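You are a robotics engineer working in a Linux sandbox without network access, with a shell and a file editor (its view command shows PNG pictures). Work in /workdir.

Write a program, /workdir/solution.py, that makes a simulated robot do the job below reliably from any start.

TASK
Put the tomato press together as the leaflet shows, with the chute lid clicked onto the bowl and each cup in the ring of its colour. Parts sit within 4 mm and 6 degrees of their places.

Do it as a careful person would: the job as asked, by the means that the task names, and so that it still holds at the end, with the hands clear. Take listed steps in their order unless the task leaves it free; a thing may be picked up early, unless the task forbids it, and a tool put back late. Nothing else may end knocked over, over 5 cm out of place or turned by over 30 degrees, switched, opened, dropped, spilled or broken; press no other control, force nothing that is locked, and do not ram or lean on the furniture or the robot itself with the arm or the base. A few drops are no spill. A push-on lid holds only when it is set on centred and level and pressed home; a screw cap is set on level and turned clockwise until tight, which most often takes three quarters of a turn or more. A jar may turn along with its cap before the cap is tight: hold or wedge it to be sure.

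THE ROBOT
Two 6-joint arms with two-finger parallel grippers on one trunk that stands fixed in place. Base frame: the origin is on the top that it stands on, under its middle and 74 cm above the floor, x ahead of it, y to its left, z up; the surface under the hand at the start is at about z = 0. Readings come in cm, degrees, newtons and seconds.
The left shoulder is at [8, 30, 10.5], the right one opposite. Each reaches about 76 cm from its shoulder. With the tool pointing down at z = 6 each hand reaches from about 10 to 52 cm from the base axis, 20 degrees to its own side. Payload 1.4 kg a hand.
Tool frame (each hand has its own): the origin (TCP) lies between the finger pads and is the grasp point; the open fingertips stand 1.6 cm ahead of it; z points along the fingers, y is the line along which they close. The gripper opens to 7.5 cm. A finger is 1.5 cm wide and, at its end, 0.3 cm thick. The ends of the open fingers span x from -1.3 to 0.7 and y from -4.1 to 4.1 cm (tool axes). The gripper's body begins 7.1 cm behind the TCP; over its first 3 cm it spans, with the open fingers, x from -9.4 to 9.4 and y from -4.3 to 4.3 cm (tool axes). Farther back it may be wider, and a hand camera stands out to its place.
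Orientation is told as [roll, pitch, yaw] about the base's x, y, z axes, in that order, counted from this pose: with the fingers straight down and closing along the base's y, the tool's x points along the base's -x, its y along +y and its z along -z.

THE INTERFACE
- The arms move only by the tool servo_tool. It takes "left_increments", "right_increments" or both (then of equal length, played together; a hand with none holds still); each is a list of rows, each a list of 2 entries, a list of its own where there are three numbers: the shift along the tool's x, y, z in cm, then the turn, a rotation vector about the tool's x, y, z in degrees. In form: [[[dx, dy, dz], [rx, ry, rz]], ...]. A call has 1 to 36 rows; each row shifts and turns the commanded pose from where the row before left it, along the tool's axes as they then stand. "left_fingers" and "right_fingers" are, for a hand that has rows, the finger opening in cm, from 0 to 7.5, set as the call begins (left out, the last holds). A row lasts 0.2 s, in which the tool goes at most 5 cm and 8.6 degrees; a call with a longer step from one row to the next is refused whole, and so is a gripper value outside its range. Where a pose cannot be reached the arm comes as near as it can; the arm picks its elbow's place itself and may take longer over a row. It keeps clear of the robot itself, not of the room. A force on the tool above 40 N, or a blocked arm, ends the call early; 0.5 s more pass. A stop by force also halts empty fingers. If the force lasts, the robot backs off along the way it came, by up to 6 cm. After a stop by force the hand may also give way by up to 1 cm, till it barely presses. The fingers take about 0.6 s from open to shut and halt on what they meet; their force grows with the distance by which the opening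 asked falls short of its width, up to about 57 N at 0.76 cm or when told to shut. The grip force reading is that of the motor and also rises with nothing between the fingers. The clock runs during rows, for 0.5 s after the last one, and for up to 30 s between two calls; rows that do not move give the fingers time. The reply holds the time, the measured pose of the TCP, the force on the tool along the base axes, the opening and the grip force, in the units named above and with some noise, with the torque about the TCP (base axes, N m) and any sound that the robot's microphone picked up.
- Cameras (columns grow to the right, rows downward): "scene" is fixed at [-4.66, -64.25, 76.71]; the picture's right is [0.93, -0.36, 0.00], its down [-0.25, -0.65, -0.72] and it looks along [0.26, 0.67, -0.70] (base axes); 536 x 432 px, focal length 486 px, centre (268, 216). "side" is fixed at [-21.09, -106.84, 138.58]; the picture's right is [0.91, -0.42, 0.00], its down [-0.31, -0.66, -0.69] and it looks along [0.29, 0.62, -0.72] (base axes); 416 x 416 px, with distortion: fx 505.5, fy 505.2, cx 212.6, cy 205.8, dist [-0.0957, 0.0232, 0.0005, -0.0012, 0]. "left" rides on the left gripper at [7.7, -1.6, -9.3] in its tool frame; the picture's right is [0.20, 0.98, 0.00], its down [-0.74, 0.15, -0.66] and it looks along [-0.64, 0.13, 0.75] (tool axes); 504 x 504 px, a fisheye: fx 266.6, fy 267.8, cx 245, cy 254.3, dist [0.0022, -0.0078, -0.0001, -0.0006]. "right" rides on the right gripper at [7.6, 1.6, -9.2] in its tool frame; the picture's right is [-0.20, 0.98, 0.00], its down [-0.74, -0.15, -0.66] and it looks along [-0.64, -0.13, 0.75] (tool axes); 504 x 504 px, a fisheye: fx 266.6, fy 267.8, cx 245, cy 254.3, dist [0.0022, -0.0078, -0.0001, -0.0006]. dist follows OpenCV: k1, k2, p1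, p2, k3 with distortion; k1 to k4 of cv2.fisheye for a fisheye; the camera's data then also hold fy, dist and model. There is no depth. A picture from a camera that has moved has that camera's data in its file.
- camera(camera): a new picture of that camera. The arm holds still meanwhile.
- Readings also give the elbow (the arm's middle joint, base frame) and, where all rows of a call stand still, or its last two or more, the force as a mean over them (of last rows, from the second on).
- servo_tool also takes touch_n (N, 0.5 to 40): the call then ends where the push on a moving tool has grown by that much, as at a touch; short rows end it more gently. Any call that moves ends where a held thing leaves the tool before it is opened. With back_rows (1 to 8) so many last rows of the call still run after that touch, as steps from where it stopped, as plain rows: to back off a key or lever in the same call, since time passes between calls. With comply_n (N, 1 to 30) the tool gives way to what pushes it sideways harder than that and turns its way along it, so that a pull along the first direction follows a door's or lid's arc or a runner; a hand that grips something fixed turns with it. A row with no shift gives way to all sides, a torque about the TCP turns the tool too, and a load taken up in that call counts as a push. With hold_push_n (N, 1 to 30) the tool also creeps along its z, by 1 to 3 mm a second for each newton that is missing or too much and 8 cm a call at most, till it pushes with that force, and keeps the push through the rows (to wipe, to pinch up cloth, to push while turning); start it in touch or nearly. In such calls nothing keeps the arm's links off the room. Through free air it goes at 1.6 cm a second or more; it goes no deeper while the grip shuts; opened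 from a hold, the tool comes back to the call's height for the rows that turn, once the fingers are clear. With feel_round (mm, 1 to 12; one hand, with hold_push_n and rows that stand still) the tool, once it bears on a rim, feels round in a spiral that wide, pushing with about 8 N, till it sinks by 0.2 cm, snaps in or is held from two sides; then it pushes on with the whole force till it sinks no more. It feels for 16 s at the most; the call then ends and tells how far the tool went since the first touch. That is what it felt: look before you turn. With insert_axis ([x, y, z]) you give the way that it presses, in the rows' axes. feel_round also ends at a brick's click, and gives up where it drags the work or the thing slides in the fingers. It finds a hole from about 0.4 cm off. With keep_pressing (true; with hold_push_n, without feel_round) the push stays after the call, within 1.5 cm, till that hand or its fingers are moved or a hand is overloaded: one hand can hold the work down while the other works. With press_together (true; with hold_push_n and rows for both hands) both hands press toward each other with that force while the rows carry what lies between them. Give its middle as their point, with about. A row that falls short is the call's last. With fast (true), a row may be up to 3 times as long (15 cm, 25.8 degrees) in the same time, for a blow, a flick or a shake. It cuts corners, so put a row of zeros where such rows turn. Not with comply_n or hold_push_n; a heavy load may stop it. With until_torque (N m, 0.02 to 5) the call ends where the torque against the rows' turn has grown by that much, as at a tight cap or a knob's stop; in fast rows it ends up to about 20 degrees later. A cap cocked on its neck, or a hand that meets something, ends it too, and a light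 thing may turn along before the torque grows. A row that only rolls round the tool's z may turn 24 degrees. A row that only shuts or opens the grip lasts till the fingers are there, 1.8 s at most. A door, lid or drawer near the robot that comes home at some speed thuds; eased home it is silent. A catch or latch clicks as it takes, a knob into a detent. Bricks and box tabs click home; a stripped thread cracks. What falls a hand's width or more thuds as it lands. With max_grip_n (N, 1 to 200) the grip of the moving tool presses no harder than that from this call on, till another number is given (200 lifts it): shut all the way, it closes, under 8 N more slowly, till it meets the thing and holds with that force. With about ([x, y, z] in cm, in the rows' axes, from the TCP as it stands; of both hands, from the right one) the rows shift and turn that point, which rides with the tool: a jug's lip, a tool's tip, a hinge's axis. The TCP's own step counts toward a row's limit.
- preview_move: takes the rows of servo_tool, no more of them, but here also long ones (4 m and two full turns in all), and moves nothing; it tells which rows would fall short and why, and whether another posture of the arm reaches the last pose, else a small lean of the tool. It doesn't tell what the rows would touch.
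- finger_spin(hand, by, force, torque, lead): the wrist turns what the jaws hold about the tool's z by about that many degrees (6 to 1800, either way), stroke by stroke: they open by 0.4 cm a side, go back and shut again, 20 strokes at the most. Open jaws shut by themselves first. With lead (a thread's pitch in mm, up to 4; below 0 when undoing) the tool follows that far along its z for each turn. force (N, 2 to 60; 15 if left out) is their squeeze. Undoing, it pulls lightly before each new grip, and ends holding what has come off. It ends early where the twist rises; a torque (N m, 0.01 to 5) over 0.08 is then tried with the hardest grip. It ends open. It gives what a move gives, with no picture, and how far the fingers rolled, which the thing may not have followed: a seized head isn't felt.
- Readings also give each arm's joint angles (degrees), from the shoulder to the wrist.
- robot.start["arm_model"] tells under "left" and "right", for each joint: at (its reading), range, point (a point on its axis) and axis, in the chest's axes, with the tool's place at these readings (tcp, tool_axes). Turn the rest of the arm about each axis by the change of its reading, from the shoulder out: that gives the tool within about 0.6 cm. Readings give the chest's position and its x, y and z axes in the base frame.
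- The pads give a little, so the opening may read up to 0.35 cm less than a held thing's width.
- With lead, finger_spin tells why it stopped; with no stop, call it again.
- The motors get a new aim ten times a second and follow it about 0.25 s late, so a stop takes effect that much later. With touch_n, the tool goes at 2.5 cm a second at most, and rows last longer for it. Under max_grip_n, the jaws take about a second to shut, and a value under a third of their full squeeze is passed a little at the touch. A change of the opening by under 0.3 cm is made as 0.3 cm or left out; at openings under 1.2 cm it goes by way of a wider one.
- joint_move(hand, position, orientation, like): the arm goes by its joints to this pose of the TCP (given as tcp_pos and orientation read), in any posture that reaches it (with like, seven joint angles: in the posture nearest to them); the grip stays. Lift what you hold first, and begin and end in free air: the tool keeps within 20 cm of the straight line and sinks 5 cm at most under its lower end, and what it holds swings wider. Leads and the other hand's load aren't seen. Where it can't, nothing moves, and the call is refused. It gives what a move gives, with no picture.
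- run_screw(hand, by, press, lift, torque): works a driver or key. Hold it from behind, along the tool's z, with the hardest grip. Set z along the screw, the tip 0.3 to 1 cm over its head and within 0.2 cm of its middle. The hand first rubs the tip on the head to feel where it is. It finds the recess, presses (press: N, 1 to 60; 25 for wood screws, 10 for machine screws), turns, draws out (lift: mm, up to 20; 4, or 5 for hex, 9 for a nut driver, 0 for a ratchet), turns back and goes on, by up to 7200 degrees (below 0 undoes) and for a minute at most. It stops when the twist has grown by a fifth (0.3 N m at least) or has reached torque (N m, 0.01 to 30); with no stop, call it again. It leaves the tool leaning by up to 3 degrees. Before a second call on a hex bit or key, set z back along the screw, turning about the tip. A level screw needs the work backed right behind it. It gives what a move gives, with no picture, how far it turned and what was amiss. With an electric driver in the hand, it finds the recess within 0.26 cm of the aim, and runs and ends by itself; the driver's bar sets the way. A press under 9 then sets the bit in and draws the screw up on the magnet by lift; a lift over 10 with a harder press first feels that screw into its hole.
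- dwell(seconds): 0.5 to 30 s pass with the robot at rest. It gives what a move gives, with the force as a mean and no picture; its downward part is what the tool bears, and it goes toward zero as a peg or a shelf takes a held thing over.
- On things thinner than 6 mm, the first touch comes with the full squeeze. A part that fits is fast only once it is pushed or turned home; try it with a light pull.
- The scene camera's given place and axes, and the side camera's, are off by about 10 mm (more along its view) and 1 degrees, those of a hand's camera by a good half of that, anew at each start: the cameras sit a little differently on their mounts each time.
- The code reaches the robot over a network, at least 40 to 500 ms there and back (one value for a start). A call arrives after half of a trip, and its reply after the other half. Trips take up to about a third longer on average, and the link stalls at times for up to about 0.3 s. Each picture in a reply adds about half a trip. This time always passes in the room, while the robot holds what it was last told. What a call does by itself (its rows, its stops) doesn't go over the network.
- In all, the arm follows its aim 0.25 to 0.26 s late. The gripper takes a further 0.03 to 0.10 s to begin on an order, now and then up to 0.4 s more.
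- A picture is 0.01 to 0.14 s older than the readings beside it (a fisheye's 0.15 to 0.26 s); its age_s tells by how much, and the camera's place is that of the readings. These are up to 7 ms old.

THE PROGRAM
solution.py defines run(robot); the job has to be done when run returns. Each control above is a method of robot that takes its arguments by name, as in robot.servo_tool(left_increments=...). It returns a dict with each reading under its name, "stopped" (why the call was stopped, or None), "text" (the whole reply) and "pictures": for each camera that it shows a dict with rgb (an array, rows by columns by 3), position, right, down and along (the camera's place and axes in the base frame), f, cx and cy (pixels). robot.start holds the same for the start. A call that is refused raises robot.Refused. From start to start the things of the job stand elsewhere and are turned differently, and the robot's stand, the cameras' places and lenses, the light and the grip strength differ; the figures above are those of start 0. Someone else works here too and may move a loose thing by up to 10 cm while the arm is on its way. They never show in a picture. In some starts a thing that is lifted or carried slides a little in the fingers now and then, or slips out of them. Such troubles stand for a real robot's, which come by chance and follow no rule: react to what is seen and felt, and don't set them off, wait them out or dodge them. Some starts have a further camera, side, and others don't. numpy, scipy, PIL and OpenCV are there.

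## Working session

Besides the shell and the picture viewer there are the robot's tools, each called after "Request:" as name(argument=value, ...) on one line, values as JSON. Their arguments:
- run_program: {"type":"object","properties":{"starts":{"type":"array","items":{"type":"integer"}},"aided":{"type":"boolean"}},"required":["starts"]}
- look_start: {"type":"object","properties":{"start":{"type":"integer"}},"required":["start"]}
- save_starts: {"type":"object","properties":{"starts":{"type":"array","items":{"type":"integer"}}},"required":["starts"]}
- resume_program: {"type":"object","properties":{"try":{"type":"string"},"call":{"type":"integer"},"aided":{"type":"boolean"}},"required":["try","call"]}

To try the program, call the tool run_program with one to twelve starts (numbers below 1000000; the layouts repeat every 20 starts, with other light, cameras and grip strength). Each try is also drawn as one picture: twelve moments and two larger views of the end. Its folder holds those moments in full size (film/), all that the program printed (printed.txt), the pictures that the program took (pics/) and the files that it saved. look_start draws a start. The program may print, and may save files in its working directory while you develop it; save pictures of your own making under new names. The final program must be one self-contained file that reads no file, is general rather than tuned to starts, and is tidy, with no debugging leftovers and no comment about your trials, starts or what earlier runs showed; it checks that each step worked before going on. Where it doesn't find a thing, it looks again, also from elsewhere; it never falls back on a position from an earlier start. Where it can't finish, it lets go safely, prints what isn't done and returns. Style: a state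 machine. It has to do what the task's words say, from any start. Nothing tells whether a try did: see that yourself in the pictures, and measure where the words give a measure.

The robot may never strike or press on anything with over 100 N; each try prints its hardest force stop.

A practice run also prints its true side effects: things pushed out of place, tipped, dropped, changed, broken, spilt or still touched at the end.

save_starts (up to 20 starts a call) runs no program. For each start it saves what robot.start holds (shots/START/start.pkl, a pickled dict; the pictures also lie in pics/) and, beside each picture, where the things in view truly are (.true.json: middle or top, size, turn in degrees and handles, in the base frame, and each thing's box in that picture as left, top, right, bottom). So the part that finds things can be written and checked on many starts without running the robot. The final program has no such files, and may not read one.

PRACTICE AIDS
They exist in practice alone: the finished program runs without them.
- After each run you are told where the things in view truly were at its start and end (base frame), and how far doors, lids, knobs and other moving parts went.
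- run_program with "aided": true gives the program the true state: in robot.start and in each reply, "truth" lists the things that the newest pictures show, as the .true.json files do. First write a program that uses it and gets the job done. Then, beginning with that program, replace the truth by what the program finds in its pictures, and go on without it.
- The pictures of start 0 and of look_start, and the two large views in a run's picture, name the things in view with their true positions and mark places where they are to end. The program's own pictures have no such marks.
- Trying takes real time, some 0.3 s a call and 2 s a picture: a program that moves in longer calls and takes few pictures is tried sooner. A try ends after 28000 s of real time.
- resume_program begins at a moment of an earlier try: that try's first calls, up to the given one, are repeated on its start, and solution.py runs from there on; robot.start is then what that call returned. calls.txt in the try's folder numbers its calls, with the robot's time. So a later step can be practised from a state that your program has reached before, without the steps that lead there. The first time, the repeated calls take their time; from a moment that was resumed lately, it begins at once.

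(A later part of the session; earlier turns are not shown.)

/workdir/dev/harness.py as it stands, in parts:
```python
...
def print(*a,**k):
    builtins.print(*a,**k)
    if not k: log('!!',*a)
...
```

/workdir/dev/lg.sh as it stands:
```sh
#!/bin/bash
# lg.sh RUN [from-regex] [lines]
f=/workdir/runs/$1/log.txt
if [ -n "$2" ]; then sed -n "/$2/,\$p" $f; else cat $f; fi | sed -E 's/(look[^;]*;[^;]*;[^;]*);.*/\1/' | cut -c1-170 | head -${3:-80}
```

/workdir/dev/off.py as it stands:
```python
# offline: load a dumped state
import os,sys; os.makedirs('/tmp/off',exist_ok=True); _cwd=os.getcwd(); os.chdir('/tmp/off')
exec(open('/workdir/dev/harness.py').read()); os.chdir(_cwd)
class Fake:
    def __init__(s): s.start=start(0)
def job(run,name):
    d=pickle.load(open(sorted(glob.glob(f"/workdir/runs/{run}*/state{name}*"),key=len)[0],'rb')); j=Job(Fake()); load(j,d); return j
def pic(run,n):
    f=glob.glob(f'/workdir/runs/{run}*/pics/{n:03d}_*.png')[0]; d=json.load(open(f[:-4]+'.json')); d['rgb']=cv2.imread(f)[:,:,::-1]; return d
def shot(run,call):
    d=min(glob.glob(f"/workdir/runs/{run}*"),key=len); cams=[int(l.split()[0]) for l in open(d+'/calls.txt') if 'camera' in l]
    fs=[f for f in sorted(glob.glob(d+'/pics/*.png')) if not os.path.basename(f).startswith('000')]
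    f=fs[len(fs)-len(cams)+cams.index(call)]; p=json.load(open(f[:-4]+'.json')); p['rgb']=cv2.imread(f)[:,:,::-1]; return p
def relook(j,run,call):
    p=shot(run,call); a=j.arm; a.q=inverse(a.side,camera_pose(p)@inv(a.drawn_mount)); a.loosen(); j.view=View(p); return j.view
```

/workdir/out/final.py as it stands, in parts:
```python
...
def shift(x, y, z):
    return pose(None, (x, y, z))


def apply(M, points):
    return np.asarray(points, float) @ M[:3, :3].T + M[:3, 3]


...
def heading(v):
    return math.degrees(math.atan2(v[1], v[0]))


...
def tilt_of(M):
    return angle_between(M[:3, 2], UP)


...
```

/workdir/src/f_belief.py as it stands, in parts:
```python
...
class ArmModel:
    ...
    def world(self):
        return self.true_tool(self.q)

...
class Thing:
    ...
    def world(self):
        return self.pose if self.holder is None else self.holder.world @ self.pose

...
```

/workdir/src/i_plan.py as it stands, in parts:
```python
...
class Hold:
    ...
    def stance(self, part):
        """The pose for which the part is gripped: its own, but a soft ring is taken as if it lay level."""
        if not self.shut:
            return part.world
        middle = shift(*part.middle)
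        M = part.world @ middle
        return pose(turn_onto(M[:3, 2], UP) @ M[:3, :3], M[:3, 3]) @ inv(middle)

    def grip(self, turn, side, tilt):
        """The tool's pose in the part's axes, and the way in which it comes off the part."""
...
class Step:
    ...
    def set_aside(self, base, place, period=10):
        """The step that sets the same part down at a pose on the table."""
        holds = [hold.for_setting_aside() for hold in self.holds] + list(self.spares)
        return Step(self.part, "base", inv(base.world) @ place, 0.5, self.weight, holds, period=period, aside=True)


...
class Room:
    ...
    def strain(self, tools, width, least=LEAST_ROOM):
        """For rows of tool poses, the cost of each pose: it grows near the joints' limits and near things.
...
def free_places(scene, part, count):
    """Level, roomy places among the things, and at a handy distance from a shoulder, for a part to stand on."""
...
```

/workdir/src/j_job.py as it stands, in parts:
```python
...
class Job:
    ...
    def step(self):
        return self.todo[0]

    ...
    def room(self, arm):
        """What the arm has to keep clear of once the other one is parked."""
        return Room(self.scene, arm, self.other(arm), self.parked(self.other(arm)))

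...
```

Request:
run_program(starts=[9,0,12,16,3,6], aided=true)

```text
start 9: the program ran to its end; ended at 778 s after 323 calls; force stops 0; side effects: none; picture: runs/021_start9/film.png
truly, at the start (base frame, cm): tomato press base middle [33.2, 8.8, 7.5], turned -86.0 degrees; green skin cup middle [27.5, -10.7, 3.9], turned 22.0 degrees; red sauce cup middle [25.9, -20.6, 3.9], turned -90.0 degrees; press bowl middle [36.2, 46.1, 3.5], turned -85.0 degrees; shaft seal middle [25.7, 27.3, 1.0], turned 31.0 degrees; wiper cage middle [38.4, 30.6, 3.6], turned -85.0 degrees; sieve basket middle [20.9, 48.5, 4.2], turned -16.0 degrees; press auger middle [23.4, -31.9, 4.1], turned -58.0 degrees; feed funnel middle [36.2, -30.3, 2.2], turned 87.0 degrees; tomato pusher middle [22.0, 36.0, 4.4], turned -85.0 degrees; chute lid middle [41.2, -13.2, 4.7], turned -90.0 degrees; white drying tray middle [34.4, -20.6, 0.6], turned -90.0 degrees; green drying tray middle [30.7, 38.4, 0.6], turned -85.0 degrees; press leaflet middle [60.4, 10.5, 13.3], turned -86.0 degrees
truly, at the end (base frame, cm): tomato press base middle [33.2, 8.8, 7.5], turned -86.0 degrees; green skin cup middle [26.4, 14.3, 4.0], turned 42.0 degrees; red sauce cup middle [27.2, 2.6, 4.0], turned -88.0 degrees; press bowl middle [35.7, 9.0, 13.1], turned -87.0 degrees; shaft seal middle [36.1, 9.0, 11.1], turned 85.0 degrees; wiper cage middle [36.0, 9.0, 13.7], turned -87.0 degrees; sieve basket middle [36.2, 9.2, 14.3], turned 158.0 degrees; press auger middle [36.2, 9.0, 15.6], turned -25.0 degrees; feed funnel middle [36.1, 9.0, 24.5], turned 109.0 degrees; tomato pusher middle [36.1, 9.1, 23.7], turned 149.0 degrees; chute lid middle [36.1, 9.0, 19.7], turned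 -82.0 degrees; green drying tray middle [30.7, 38.4, 0.6], turned -85.0 degrees; white drying tray middle [34.4, -20.6, 0.6], turned -90.0 degrees; press leaflet middle [60.4, 10.5, 13.3], turned -86.0 degrees
red cup: the arm was stopped: the held thing left the tool
red cup: it isn't in the fingers
bowl: the arm was stopped: the held thing left the tool
bowl: it isn't in the fingers
seal: the arm was stopped: the held thing left the tool
seal: it isn't in the fingers
sieve: the arm was stopped: the held thing left the tool
sieve: it isn't in the fingers
lid: the arm was stopped: the held thing left the tool
lid: it isn't in the fingers
The press is put together.

start 0: the program ran to its end; ended at 782 s after 309 calls; force stops 0; side effects: none; picture: runs/021_start0/film.png
truly, at the start (base frame, cm): tomato press base middle [33.2, 8.8, 7.5], turned -86.0 degrees; green skin cup middle [21.4, -11.8, 3.9], turned 87.0 degrees; red sauce cup middle [24.9, -22.2, 3.9], turned -86.0 degrees; press bowl middle [37.2, 46.3, 3.5], turned -86.0 degrees; shaft seal middle [23.4, 28.2, 1.0], turned -86.0 degrees; wiper cage middle [38.1, 30.5, 3.6], turned 17.0 degrees; sieve basket middle [19.8, 45.9, 4.2], turned -115.0 degrees; press auger middle [22.9, -34.3, 4.1], turned -12.0 degrees; feed funnel middle [40.6, -29.0, 2.2], turned -86.0 degrees; tomato pusher middle [20.9, 35.2, 4.4], turned 107.0 degrees; chute lid middle [36.8, -15.9, 4.7], turned 91.0 degrees; white drying tray middle [33.3, -21.7, 0.6], turned -86.0 degrees; green drying tray middle [31.5, 38.7, 0.6], turned -86.0 degrees; press leaflet middle [60.4, 10.5, 13.3], turned -86.0 degrees
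truly, at the end (base frame, cm): tomato press base middle [33.2, 8.8, 7.5], turned -86.0 degrees; green skin cup middle [26.4, 14.1, 4.0], turned 119.0 degrees; red sauce cup middle [27.2, 2.7, 4.0], turned -80.0 degrees; press bowl middle [35.8, 9.0, 13.1], turned -87.0 degrees; shaft seal middle [36.2, 9.0, 11.1], turned -31.0 degrees; wiper cage middle [36.1, 9.0, 13.7], turned -28.0 degrees; sieve basket middle [36.2, 8.9, 14.3], turned 113.0 degrees; press auger middle [36.3, 9.0, 15.6], turned -27.0 degrees; feed funnel middle [36.1, 9.0, 24.5], turned -50.0 degrees; tomato pusher middle [24.9, 39.0, 2.8], turned 126.0 degrees; chute lid middle [36.2, 9.0, 19.7], turned 102.0 degrees; white drying tray middle [33.3, -21.7, 0.6], turned -86.0 degrees; green drying tray middle [31.5, 38.7, 0.6], turned -86.0 degrees
red cup: the arm was stopped: the held thing left the tool
red cup: it isn't in the fingers
seal: the arm was stopped: the held thing left the tool
seal: it isn't in the fingers
lid: the arm was stopped: the held thing left the tool
lid: it isn't in the fingers
funnel: the arm was stopped: the held thing left the tool
funnel: it isn't in the fingers
pusher: the arm was stopped: the held thing left the tool
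pusher: it isn't in the fingers
pusher: no grip takes it from where it is to its seat
Not put in place: pusher.

start 12: the program ran to its end; ended at 425 s after 144 calls; force stops 0; side effects: none; picture: runs/021_start12/film.png
truly, at the start (base frame, cm): tomato press base middle [27.0, 18.9, 7.5], turned -87.0 degrees; green skin cup middle [29.2, -3.6, 3.9], turned -137.0 degrees; red sauce cup middle [31.8, -15.5, 3.9], turned -77.0 degrees; press bowl middle [37.6, 55.9, 3.5], turned -86.0 degrees; shaft seal middle [23.9, 40.0, 1.0], turned 170.0 degrees; wiper cage middle [35.4, 40.8, 3.6], turned -23.0 degrees; sieve basket middle [22.6, 56.5, 4.2], turned -86.0 degrees; press auger middle [29.5, -24.5, 4.1], turned -82.0 degrees; feed funnel middle [46.2, -23.6, 2.2], turned -5.0 degrees; tomato pusher middle [21.1, 47.5, 4.4], turned -78.0 degrees; chute lid middle [42.6, -7.3, 4.7], turned 5.0 degrees; white drying tray middle [36.6, -13.4, 0.6], turned -82.0 degrees; press leaflet middle [60.4, 20.6, 13.3], turned -86.0 degrees; green drying tray middle [31.9, 48.3, 0.6], turned -86.0 degrees
truly, at the end (base frame, cm): tomato press base middle [27.0, 18.9, 7.5], turned -87.0 degrees; green skin cup middle [26.3, 6.5, 4.0], turned -161.0 degrees; red sauce cup middle [21.0, 12.9, 4.0], turned -68.0 degrees; press bowl middle [29.7, 19.1, 13.1], turned -88.0 degrees; shaft seal middle [30.7, -2.8, 1.0], turned 78.0 degrees; wiper cage middle [37.2, 47.3, 3.6], turned -22.0 degrees; sieve basket middle [22.6, 56.5, 4.2], turned -86.0 degrees; press auger middle [29.5, -24.5, 4.1], turned -82.0 degrees; feed funnel middle [46.2, -23.6, 2.2], turned -5.0 degrees; tomato pusher middle [21.1, 47.5, 4.4], turned -78.0 degrees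; chute lid middle [42.6, -7.3, 4.7], turned 5.0 degrees; green drying tray middle [31.9, 48.3, 0.6], turned -86.0 degrees; white drying tray middle [36.6, -13.4, 0.6], turned -82.0 degrees; press leaflet middle [60.4, 20.6, 13.3], turned -86.0 degrees
green cup: the arm was stopped: the held thing left the tool
green cup: it isn't in the fingers
green cup: the arm was stopped: there is no clear way
seal: no grip takes it from where it is to its seat
seal: it left the fingers over its seat
seal: no grip takes it from where it is to its seat
Not put in place: seal, cage, sieve, auger, lid, funnel, pusher.

start 16: the program ran to its end; ended at 820 s after 343 calls; force stops 0; side effects: none; picture: runs/021_start16/film.png
truly, at the start (base frame, cm): tomato press base middle [38.2, -26.2, 7.5], turned -86.0 degrees; green skin cup middle [35.3, -46.2, 3.9], turned 172.0 degrees; red sauce cup middle [12.5, -56.9, 3.5], turned 176.0 degrees; press bowl middle [43.1, 13.3, 3.6], turned -131.0 degrees; shaft seal middle [35.1, -8.8, 1.0], turned 90.0 degrees; wiper cage middle [44.4, -4.6, 3.6], turned -86.0 degrees; sieve basket middle [27.6, 11.5, 4.2], turned -86.0 degrees; press auger middle [33.2, -69.3, 4.1], turned -10.0 degrees; feed funnel middle [45.0, -66.0, 2.2], turned 86.0 degrees; tomato pusher middle [27.9, -8.7, 4.4], turned 48.0 degrees; chute lid middle [47.5, -48.7, 4.7], turned -85.0 degrees; green drying tray middle [36.9, 3.3, 0.6], turned -86.0 degrees; white drying tray middle [41.4, -56.7, 0.6], turned -85.0 degrees
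truly, at the end (base frame, cm): tomato press base middle [38.2, -26.2, 7.5], turned -86.0 degrees; green skin cup middle [31.5, -20.9, 4.0], turned 163.0 degrees; red sauce cup middle [32.1, -32.3, 4.0], turned -84.0 degrees; press bowl middle [40.8, -26.1, 13.1], turned -87.0 degrees; shaft seal middle [41.2, -26.1, 11.1], turned 54.0 degrees; wiper cage middle [41.4, -26.1, 13.7], turned -86.0 degrees; sieve basket middle [41.1, -26.0, 14.3], turned -137.0 degrees; press auger middle [41.3, -26.0, 15.6], turned 33.0 degrees; feed funnel middle [41.3, -26.0, 24.5], turned 130.0 degrees; tomato pusher middle [41.3, -26.1, 23.7], turned -59.0 degrees; chute lid middle [41.3, -26.1, 19.7], turned -60.0 degrees; white drying tray middle [41.4, -56.7, 0.6], turned -85.0 degrees; green drying tray middle [36.9, 3.3, 0.6], turned -86.0 degrees; press leaflet middle [65.2, -25.9, 13.3], turned -90.0 degrees
green cup: the arm was stopped: the held thing left the tool
green cup: it isn't in the fingers
green cup: no grip takes it from where it is to its seat
bowl: no grip takes it from where it is to its seat
seal: the arm was stopped: the held thing left the tool
seal: it isn't in the fingers
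cage: the arm was stopped: the held thing left the tool
cage: it isn't in the fingers
pusher: the arm was stopped: the held thing left the tool
pusher: it isn't in the fingers
The press is put together.

start 3: the program ran to its end; ended at 868 s after 344 calls; force stops 0; side effects: none; picture: runs/021_start3/film.png
truly, at the start (base frame, cm): tomato press base middle [33.2, 18.8, 7.5], turned -86.0 degrees; green skin cup middle [27.1, -4.9, 3.9], turned -84.0 degrees; red sauce cup middle [27.9, -18.0, 3.9], turned 29.0 degrees; press bowl middle [38.2, 55.5, 3.5], turned -88.0 degrees; shaft seal middle [20.3, 35.6, 1.0], turned -45.0 degrees; wiper cage middle [36.0, 40.2, 3.6], turned -84.0 degrees; sieve basket middle [23.2, 56.6, 4.2], turned -88.0 degrees; press auger middle [11.2, -17.2, 3.7], turned 180.0 degrees; feed funnel middle [44.9, -24.0, 2.2], turned 172.0 degrees; tomato pusher middle [23.5, 46.3, 4.4], turned -88.0 degrees; chute lid middle [42.6, -6.0, 4.7], turned -84.0 degrees; white drying tray middle [36.5, -14.0, 0.6], turned -84.0 degrees; press leaflet middle [59.8, 22.6, 13.3], turned -90.0 degrees; green drying tray middle [32.3, 48.1, 0.6], turned -88.0 degrees
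truly, at the end (base frame, cm): tomato press base middle [33.2, 18.8, 7.5], turned -86.0 degrees; green skin cup middle [26.6, 24.2, 4.0], turned -57.0 degrees; red sauce cup middle [27.1, 12.7, 4.0], turned 31.0 degrees; press bowl middle [35.9, 18.9, 13.1], turned -86.0 degrees; shaft seal middle [36.3, 19.0, 11.1], turned -91.0 degrees; wiper cage middle [36.4, 18.9, 13.7], turned -87.0 degrees; sieve basket middle [36.2, 19.2, 14.3], turned -162.0 degrees; press auger middle [36.2, 19.0, 15.6], turned -87.0 degrees; feed funnel middle [36.4, 19.0, 24.5], turned -141.0 degrees; tomato pusher middle [20.5, 35.1, 2.8], turned -138.0 degrees; chute lid middle [36.3, 19.0, 19.7], turned -58.0 degrees; green drying tray middle [32.3, 48.1, 0.6], turned -88.0 degrees; white drying tray middle [36.5, -14.0, 0.6], turned -84.0 degrees; press leaflet middle [59.8, 22.6, 13.3], turned -90.0 degrees
red cup: the arm was stopped: the held thing left the tool
red cup: it isn't in the fingers
seal: no grip takes it from where it is to its seat
seal: the arm was stopped: the held thing left the tool
seal: it isn't in the fingers
seal: no grip takes it from where it is to its seat
cage: the arm was stopped: the held thing left the tool
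cage: it isn't in the fingers
auger: the arm was stopped: the held thing left the tool
auger: it isn't in the fingers
lid: the arm was stopped: the held thing left the tool
lid: it isn't in the fingers
funnel: the arm was stopped: the held thing left the tool
funnel: it isn't in the fingers
pusher: the arm was stopped: the held thing left the tool
pusher: it isn't in the fingers
pusher: no grip takes it from where it is to its seat
Not put in place: pusher.

start 6: the program ran to its end; ended at 800 s after 324 calls; force stops 0; side effects: none; picture: runs/021_start6/film.png
truly, at the start (base frame, cm): tomato press base middle [32.5, 18.6, 7.5], turned -88.0 degrees; green skin cup middle [26.5, -1.2, 3.9], turned -86.0 degrees; red sauce cup middle [27.7, -19.9, 3.9], turned -116.0 degrees; press bowl middle [37.6, 55.9, 3.5], turned -86.0 degrees; shaft seal middle [29.8, 43.4, 1.0], turned -175.0 degrees; wiper cage middle [39.4, 40.4, 3.6], turned -86.0 degrees; sieve basket middle [22.6, 56.5, 4.2], turned -86.0 degrees; press auger middle [6.9, -10.8, 3.7], turned 139.0 degrees; feed funnel middle [41.9, -22.4, 2.2], turned -157.0 degrees; tomato pusher middle [23.2, 46.2, 4.4], turned -86.0 degrees; chute lid middle [41.9, -2.8, 4.7], turned -86.0 degrees; green drying tray middle [31.9, 48.3, 0.6], turned -86.0 degrees; white drying tray middle [35.6, -10.6, 0.6], turned -86.0 degrees
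truly, at the end (base frame, cm): tomato press base middle [32.5, 18.6, 7.5], turned -88.0 degrees; green skin cup middle [25.9, 24.1, 4.0], turned -89.0 degrees; red sauce cup middle [26.2, 12.7, 4.0], turned -123.0 degrees; press bowl middle [35.1, 18.7, 13.1], turned -88.0 degrees; shaft seal middle [35.5, 18.8, 11.1], turned 177.0 degrees; wiper cage middle [35.5, 18.7, 13.7], turned -149.0 degrees; sieve basket middle [35.4, 18.9, 14.3], turned -164.0 degrees; press auger middle [35.5, 18.8, 15.6], turned -147.0 degrees; feed funnel middle [35.5, 18.8, 24.5], turned -131.0 degrees; tomato pusher middle [35.6, 18.8, 23.7], turned 140.0 degrees; chute lid middle [35.5, 18.7, 19.7], turned -67.0 degrees; green drying tray middle [31.9, 48.3, 0.6], turned -86.0 degrees; white drying tray middle [35.6, -10.6, 0.6], turned -86.0 degrees; press leaflet middle [60.4, 20.5, 13.3], turned -86.0 degrees
red cup: the arm was stopped: the held thing left the tool
red cup: it isn't in the fingers
green cup: the arm was stopped: the held thing left the tool
green cup: it isn't in the fingers
bowl: the arm was stopped: the held thing left the tool
bowl: it isn't in the fingers
lid: the arm was stopped: the held thing left the tool
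lid: it isn't in the fingers
funnel: the arm was stopped: the held thing left the tool
funnel: it isn't in the fingers
The press is put together.
```

```bash
cd /workdir; dev/lg.sh 021_start12 'carry.*green' 200 | grep -v -E '^    (move|fingers)' | cut -c1-150 | grep -v inhand | head -120
```

```text
carry #51 green cup 331s
    ## servo_tool {'left_fingers': 2.86} heard: thud
DROPPED from 10.9
!! green cup: the arm was stopped: the held thing left the tool
recover #54 green cup 343s
  look11#56 l False green cup 0.14/143 d0.10 a0.3 MISS; red cup 0.68/92 d0.46 a0.5; base 0.71/293 d0.19 a0.4
     truth 12.35 -4.35 4.00 [-1.7, 9.7] tilt 68 yaw -74.0 | est 11.06 -10.06 19.83 yaw -159
lost #56 green cup 350s
  look12#58 l None green cup 0.26/91 d1.23 a0.2 MISS; red cup 0.67/94 d0.09 a0.1; base 0.71/293 d0.09 a0.2
     truth 12.35 -4.35 4.00 [-1.7, 9.7] tilt 68 yaw -74.0 | est 5.62 -9.32 3.78 yaw -158
!! green cup: it isn't in the fingers
seek #58 green cup 355s
    find green cup {'fallen': True} False 
    find funnel  False 
  look13#60 l True green cup 0.70/71 d0.09 a0.2; red cup 0.69/76 d0.10 a0.2; base 0.73/270 d0.10 a0.1
     truth 12.35 -4.35 4.00 [-1.7, 9.7] tilt 68 yaw -74.0 | est 5.63 -9.32 3.76 yaw -158
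    find green cup {'fallen': True} False 
choose #60 green cup 376s
  plan left tilt 10 drop 0.0 cost 5.9
reach #60 green cup 379s
  look14#62 l True green cup 0.67/102 d0.20 a0.6; red cup 0.70/112 d0.27 a0.6; base 0.79/354 d0.23 a0.4
     truth 12.35 -4.35 4.00 [-1.7, 9.7] tilt 68 yaw -74.0 | est 5.61 -9.32 3.77 yaw -158
  plan left tilt 10 drop 0.0 cost 6.1
grasp #62 green cup 398s
  look15#64 l True green cup 0.69/104 d0.34 a0.4; red cup 0.74/116 d0.04 a0.1; base 0.82/372 d0.29 a0.6
     truth 12.35 -4.35 4.00 [-1.7, 9.7] tilt 68 yaw -74.0 | est 5.58 -9.42 3.90 yaw -158
  look16#69 l True green cup 0.79/104 d0.10 a0.8; red cup 0.60/40 d0.12 a0.2; base 0.83/387 d0.11 a0.1
     truth 12.35 -4.35 4.00 [-1.7, 9.7] tilt 68 yaw -74.0 | est 5.56 -9.58 5.93 yaw -159
carry #69 green cup 423s
!! green cup: the arm was stopped: there is no clear way
recover #69 green cup 424s
  look17#71 l True green cup 0.71/111 d0.03 a0.1; red cup 0.36/42 d0.12 a0.1 MISS; base 0.81/370 d0.06 a0.1
     truth 12.35 -4.35 4.00 [-1.7, 9.7] tilt 68 yaw -74.0 | est 5.49 -9.62 7.99 yaw -159
carry #71 green cup 435s
  look18#73 l True green cup 0.75/126 d0.03 a0.0; red cup 0.20/110 d0.07 a0.1 MISS; base 0.86/284 d0.20 a0.3
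     truth 12.35 -4.35 4.00 [-1.7, 9.7] tilt 68 yaw -74.0 | est -5.78 -9.50 7.17 yaw -130
  plan left tilt 10 drop 0.0 cost 6.1
enter #73 green cup 457s
  look19#75 l True green cup 0.74/126 d0.02 a0.0; red cup 0.19/115 d0.19 a0.1 MISS; base 0.87/287 d0.04 a0.2
     truth 12.35 -4.35 4.00 [-1.7, 9.7] tilt 68 yaw -74.0 | est -5.82 -9.44 5.68 yaw -130
lower #76 green cup 470s
release #77 green cup 474s
check #79 green cup 478s
  look20#80 l True green cup 0.68/118 d0.35 a0.9; red cup 0.18/110 d0.16 a0.1 MISS; base 0.83/308 d0.10 a0.1
     off seat -0.07 -0.15 0.15 tilt 0.8 yaw -129.9
     truth 12.35 -4.35 4.00 [-1.7, 9.7] tilt 68 yaw -74.0 | est -5.85 -9.53 4.10 yaw -130
choose #80 bowl 482s
  plan left tilt 10 drop 0.0 cost 6.1
seek #80 bowl 482s
    find red cup {'fallen': True} True 20.86 23.46 0.62 tilt 1
choose #80 bowl 485s
  plan left tilt 10 drop 0.0 cost 5.3
reach #80 red cup 487s
  look21#82 l True red cup 0.69/117 d0.52 a1.2; red cup 0.66/117 d0.11 a0.4; green cup 0.69/113 d0.06 a0.1
     truth -5.93 -9.20 4.00 [0.5, 7.5] tilt 0 yaw 44.0 | est -5.85 -9.56 4.13 yaw -84
  plan left tilt 10 drop 0.0 cost 5.4
grasp #82 red cup 498s
  look22#84 l True red cup 0.68/110 d0.10 a0.3; green cup 0.70/116 d0.05 a0.2; base 0.78/366 d0.16 a0.3
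     truth -5.93 -9.20 4.00 [0.5, 7.5] tilt 0 yaw 44.0 | est -5.84 -9.60 4.16 yaw -84
  look23#89 l True red cup 0.77/111 d0.15 a2.0; green cup 0.44/40 d0.17 a0.1 MISS; base 0.82/376 d0.17 a0.1
     truth -6.05 -9.49 6.00 [2.4, 9.7] tilt 2 yaw 46.0 | est -5.89 -9.66 6.00 yaw -83
carry #89 red cup 518s
  look24#91 l True red cup 0.74/125 d0.02 a0.1; green cup 0.29/118 d0.27 a0.2 MISS; base 0.83/355 d0.07 a0.4
     truth 5.77 -9.51 7.00 [3.4, 10.5] tilt 1 yaw 19.0 | est 5.80 -9.67 6.92 yaw -110
  plan left tilt 10 drop 0.0 cost 5.4
enter #91 red cup 537s
  look25#93 l True red cup 0.77/125 d0.02 a0.1; green cup 0.21/87 d0.12 a0.1 MISS; base 0.82/367 d0.06 a0.2
     truth 5.78 -9.31 5.60 [2.1, 9.2] tilt 1 yaw 20.0 | est 5.77 -9.43 5.61 yaw -110
lower #96 red cup 555s
release #97 red cup 557s
check #99 red cup 560s
  look26#100 l True red cup 0.73/119 d0.45 a0.8; green cup 0.20/96 d0.21 a0.2 MISS; base 0.81/353 d0.08 a0.1
     off seat -0.09 -0.18 0.22 tilt 0.7 yaw -110.1
     truth 5.68 -9.31 4.00 [0.5, 7.5] tilt 0 yaw 19.0 | est 5.69 -9.57 4.17 yaw -110
choose #100 bowl 564s
  plan left tilt 10 drop 0.0 cost 5.4
seek #100 bowl 564s
    find green cup {'fallen': True} False 
    find auger  False 
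  look27#102 l False green cup 0.22/118 d0.27 a0.3 MISS; red cup 0.68/80 d0.37 a0.5; base 0.76/265 d0.24 a0.3
     truth -36.39 9.52 3.50 [0.4, 6.6] tilt 0 yaw 1.0 | est -36.31 8.95 3.60 yaw 2
    find green cup {'fallen': True} False 
  look28#104 l True green cup 0.84/86 d3.17 a1.2; red cup 0.66/82 d0.31 a0.4; base 0.76/272 d0.15 a0.3
     truth -36.39 9.52 3.50 [0.4, 6.6] tilt 0 yaw 1.0 | est -36.29 8.93 3.62 yaw 2
    find green cup {'fallen': True} False 
choose #104 bowl 602s
  plan left tilt 30 drop 0.0 cost 3.6
reach #104 bowl 605s
  look29#106 l True bowl 0.80/278 d0.34 a0.6; cage 0.67/219 d0.18 a0.2
     truth -36.39 9.52 3.50 [0.4, 6.6] tilt 0 yaw 1.0 | est -36.36 9.02 3.54 yaw 2
  plan left tilt 30 drop 0.0 cost 3.8
grasp #106 bowl 623s
  look30#108 l True bowl 0.73/266 d0.09 a0.0; cage 0.63/206 d0.05 a0.1
     truth -36.39 9.52 3.50 [0.4, 6.6] tilt 0 yaw 1.0 | est -36.38 9.01 3.54 yaw 0
  look31#114 l True bowl 0.74/244 d0.26 a1.6; cage 0.57/130 d0.22 a0.1
     truth -36.71 9.24 5.40 [2.1, 8.7] tilt 2 yaw -4.0 | est -36.66 8.77 5.29 yaw -3
carry #114 bowl 648s
  look32#116 l True bowl 0.70/247 d0.02 a0.2; red cup 0.59/26 d0.11 a0.2; base 0.72/106 d0.20 a0.2
     truth -0.16 -0.39 20.90 [17.6, 24.2] tilt 1 yaw -1.0 | est -0.14 -0.47 20.71 yaw -0
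  plan left tilt 30 drop 0.0 cost 3.8
enter #116 bowl 670s
  look33#119 l True bowl 0.71/244 d0.01 a0.1; red cup 0.71/38 d0.28 a0.3; base 0.80/110 d0.18 a0.3
     truth -0.06 -0.39 15.70 [12.5, 18.9] tilt 1 yaw -1.0 | est -0.02 -0.61 15.49 yaw -0
lower #120 bowl 684s
release #122 bowl 690s
check #124 bowl 695s
  look34#125 l True bowl 0.76/253 d0.23 a0.4; red cup 0.56/18 d0.05 a0.0; base 0.70/135 d0.26 a0.3
     off seat 0.01 0.00 0.01 tilt 0.3 yaw -0.3
     truth -0.06 -0.29 13.10 [10.0, 16.2] tilt 0 yaw -1.0 | est -0.01 -0.44 13.01 yaw -0
choose #125 seal 699s
!! seal: no grip takes it from where it is to its seat
relay #125 seal 699s
reach #125 seal aside 706s
    find cage  False 
  look35#127 l True seal 0.85/113 d0.13 a0.3; green cup 0.29/50 d0.26 a1.5 MISS; base 0.88/167 d0.23 a0.1
     truth -21.23 -4.99 1.00 [0.4, 1.6] tilt 0 yaw -103.0 | est -21.24 -5.07 0.78 yaw -50
  plan left tilt 0 drop 0.3 cost 12.1
grasp #127 seal aside 726s
    find cage  False 
  look36#129 l True seal 0.81/114 d0.03 a0.2; green cup 0.61/61 d0.21 a0.7; base 0.91/124 d0.05 a0.2
```

```bash
cd /workdir; dev/lg.sh 021_start12 'grasp.*seal' 200 | cut -c1-170 | head -50; for s in 0 3; do dev/lg.sh 021_start$s 'carry.*pusher' 200 | grep -v -E '^    (move|fingers)' | cut -c1-150 | grep -v inhand | tail -16; done
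```

```text
grasp #127 seal aside 726s
    move#128 l n4 err 0.03 -0.07 -0.06 dq 0.4 F [1.1, -1.3, 2.4] w 5.5
    find cage  False 
  look36#129 l True seal 0.81/114 d0.03 a0.2; green cup 0.61/61 d0.21 a0.7; base 0.91/124 d0.05 a0.2
     truth -21.23 -4.99 1.00 [0.4, 1.6] tilt 0 yaw -103.0 | est -21.23 -5.09 0.81 yaw -50
    move#130 l n2 err 0.04 0.03 0.03 dq 0.2 F [3.6, 0.0, 0.8] w 5.5
    move#131 l n4 err -0.06 0.05 -0.05 dq 0.3 F [0.5, -1.6, 2.5] w 5.5 push 0
    fingers 4.00 -> 3.99 0.6
    move#133 l n5 err -0.23 -0.04 -0.10 dq 0.3 F [-0.1, -0.5, -3.6] w 3.99
    find cage  False 
  look37#134 l True seal 0.61/113 d0.37 a2.0; green cup 0.61/55 d0.09 a0.3; base 0.89/128 d0.14 a0.1
     inhand -0.07 0.05 0.13 -0.77 -1.87 0.03 | off seat -43.65 -5.19 1.80 tilt 2.3 yaw -50.3
     truth -21.64 -5.07 2.90 [2.2, 3.5] tilt 0 yaw -105.0 | est -21.58 -5.20 2.68 yaw -50
carry #134 seal aside 757s
    move#136 l n46 err -0.21 -0.15 0.04 dq 0.6 F [-0.8, -0.1, 2.6] w 3.99
  look38#137 l False seal 0.49/110 d0.15 a1.1 MISS; base 0.54/52 d0.22 a0.1; lid 0.74/157 d0.23 a0.4
     inhand -0.07 0.05 0.13 -0.77 -1.87 0.03 | off seat -0.09 -0.26 2.57 tilt 0.4 yaw -140.1
     truth 21.86 -0.44 3.50 [2.8, 4.2] tilt 2 yaw 165.0 | est 21.99 -0.30 3.49 yaw -140
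  plan left tilt 0 drop 0.5 cost 12.1
lost #137 seal aside 790s
!! seal: it left the fingers over its seat
release #137 seal aside 790s
    fingers 5.24 -> 5.19 0.0
    move#139 l n4 err 0.02 0.11 -0.03 dq 0.2 F [0.1, -0.4, -3.0] w 5.19 push 0
check #139 seal aside 798s
    find base  False 
  look39#140 l True seal 0.83/110 d0.38 a0.8; base 0.48/62 d0.22 a0.3 MISS; lid 0.74/141 d0.31 a0.2
     truth 21.86 -0.44 1.00 [0.4, 1.6] tilt 0 yaw 165.0 | est 22.12 -0.20 0.61 yaw -140
choose #140 seal 803s
  plan left tilt 0 drop 0.5 cost 12.1
seek #140 seal 803s
    find base {'fallen': True} False 
    move#141 l n23 err 0.16 0.11 0.21 dq 0.6 F [2.1, -1.6, 3.5] w 5.19
    find cage  True 38.19 46.16 0.33 tilt 0
    find seal  False 
  look40#142 l True base 0.78/282 d0.21 a0.2; green cup 0.37/83 d0.17 a0.3 MISS; red cup 0.69/80 d0.05 a0.2
     truth 21.86 -0.44 1.00 [0.4, 1.6] tilt 0 yaw 165.0 | est 22.15 -0.21 0.64 yaw -140
    find base {'fallen': True} False 
choose #142 seal 831s
!! seal: no grip takes it from where it is to its seat
relay #142 seal 833s
give_up #142 seal 843s
finish #142  843s
    move#143 l n2 err 0.01 -0.01 0.11 dq 0.3 F [1.7, 0.2, 4.0] w 5.19
    find seal  False 
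  look41#144 l None green cup 0.35/83 d0.22 a0.1 MISS; red cup 0.69/80 d0.20 a0.1; base 0.79/282 d0.11 a0.1
report #144  868s
!! Not put in place: seal, cage, sieve, auger, lid, funnel, pusher.
end 868s {'servo_tool': 495, 'nservo_tool': 95, 'rows': 787, 'joint_move': 5, 'njoint_move': 2, 'camera': 92, 'ncamera': 47} cpu 206
     truth -30.71 -9.17 2.80 [-1.0, 6.7] tilt 82 yaw -148.0 | est -28.89 -13.11 4.20 yaw -54
!! pusher: it isn't in the fingers
seek #305 pusher 1353s
    find pusher {'fallen': True} False 
  look80#307 r False pusher 0.16/32 d0.39 a0.1 MISS; green cup 0.78/23 d0.24 a0.3; red cup 0.82/51 d0.13 a0.2
     truth -30.71 -9.17 2.80 [-1.0, 6.7] tilt 82 yaw -148.0 | est -28.91 -13.08 4.20 yaw -54
    find pusher {'fallen': True} True 22.74 36.88 2.11 tilt 85
choose #307 pusher 1370s
!! pusher: no grip takes it from where it is to its seat
relay #307 pusher 1370s
give_up #307 pusher 1399s
finish #307  1399s
  look81#309 r None pusher 0.88/26 d0.32 a3.4; green cup 0.80/42 d0.12 a0.0; red cup 0.74/46 d0.02 a0.1
report #309  1428s
!! Not put in place: pusher.
end 1428s {'servo_tool': 928, 'nservo_tool': 220, 'rows': 1727, 'joint_move': 5, 'njoint_move': 2, 'camera': 168, 'ncamera': 87} cpu 239
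lost #340 pusher 1534s
    find pusher  False 
  look96#342 l None pusher 0.27/104 d2.61 a0.2 MISS; pusher 0.27/104 d2.61 a0.2 MISS
     truth -17.15 -14.53 2.80 [-0.4, 6.1] tilt 82 yaw -52.0 | est -21.25 -12.19 4.29 yaw -76
!! pusher: it isn't in the fingers
seek #342 pusher 1541s
    find pusher {'fallen': True} True 22.50 39.00 2.11 tilt 84
choose #342 pusher 1543s
!! pusher: no grip takes it from where it is to its seat
relay #342 pusher 1543s
give_up #342 pusher 1577s
finish #342  1577s
  look97#344 l None pusher 0.79/81 d0.26 a12.6; green cup 0.70/84 d0.15 a0.2; red cup 0.79/74 d0.06 a0.1
report #344  1615s
!! Not put in place: pusher.
end 1615s {'servo_tool': 1011, 'nservo_tool': 239, 'rows': 1809, 'joint_move': 5, 'njoint_move': 2, 'camera': 197, 'ncamera': 103} cpu 309
```

```bash
cd /workdir/dev; cat > t23.py <<'EOF'
from off import *
def tell(run,name):
    j=job(run,name); t=j.part; print(run,t.name,apply(t.world,t.middle),'z',t.world[2,3].round(2),'tilt',round(tilt_of(t.world)),'top->',round(heading(t.world[:,2])))
    for arm in j.arms.values():
        R=j.room(arm); st=j.step.set_aside(j.scene.base,free_places(j.scene,t,1)[0])
        for h in st.holds:
            line=''
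            for tilt in range(-120,136,15):
                g,aw=(np.array(v) for v in zip(*(h.grip(turn,1,tilt) for turn in TURNS)))
                backs=np.array([[shift(*away*d) for d in (0,h.depth,h.depth+STAND_OFF)] for away in aw])
                c=R.strain(h.stance(t)@backs@g[:,None],h.width+h.gape).max(1)
                if np.isfinite(c).any(): line+=f' {tilt}:{np.isfinite(c).sum()}({c.min():.0f})'
            print('  ',arm.name,h.lip,line)
    return j
if __name__=='__main__':
    tell('021_start12','142_choose'); tell('021_start0','307_choose'); tell('021_start3','342_choose')
EOF
OMP_NUM_THREADS=1 python t23.py
```

```text
021_start12 seal [31.3  -4.06  0.61] z 0.04 tilt 1 top-> 117
   left (0, 1.15) 
   left (1.83, 1.15) 
   right (0, 1.15) 
   right (1.83, 1.15) 
021_start0 pusher [25.63 39.55  2.44] z 2.11 tilt 85 top-> 43
   left (0, 7.9) 
   right (0, 7.9) 
021_start3 pusher [21.21 35.29  2.55] z 2.11 tilt 84 top-> -109
   left (0, 7.9) 
   right (0, 7.9) 
```

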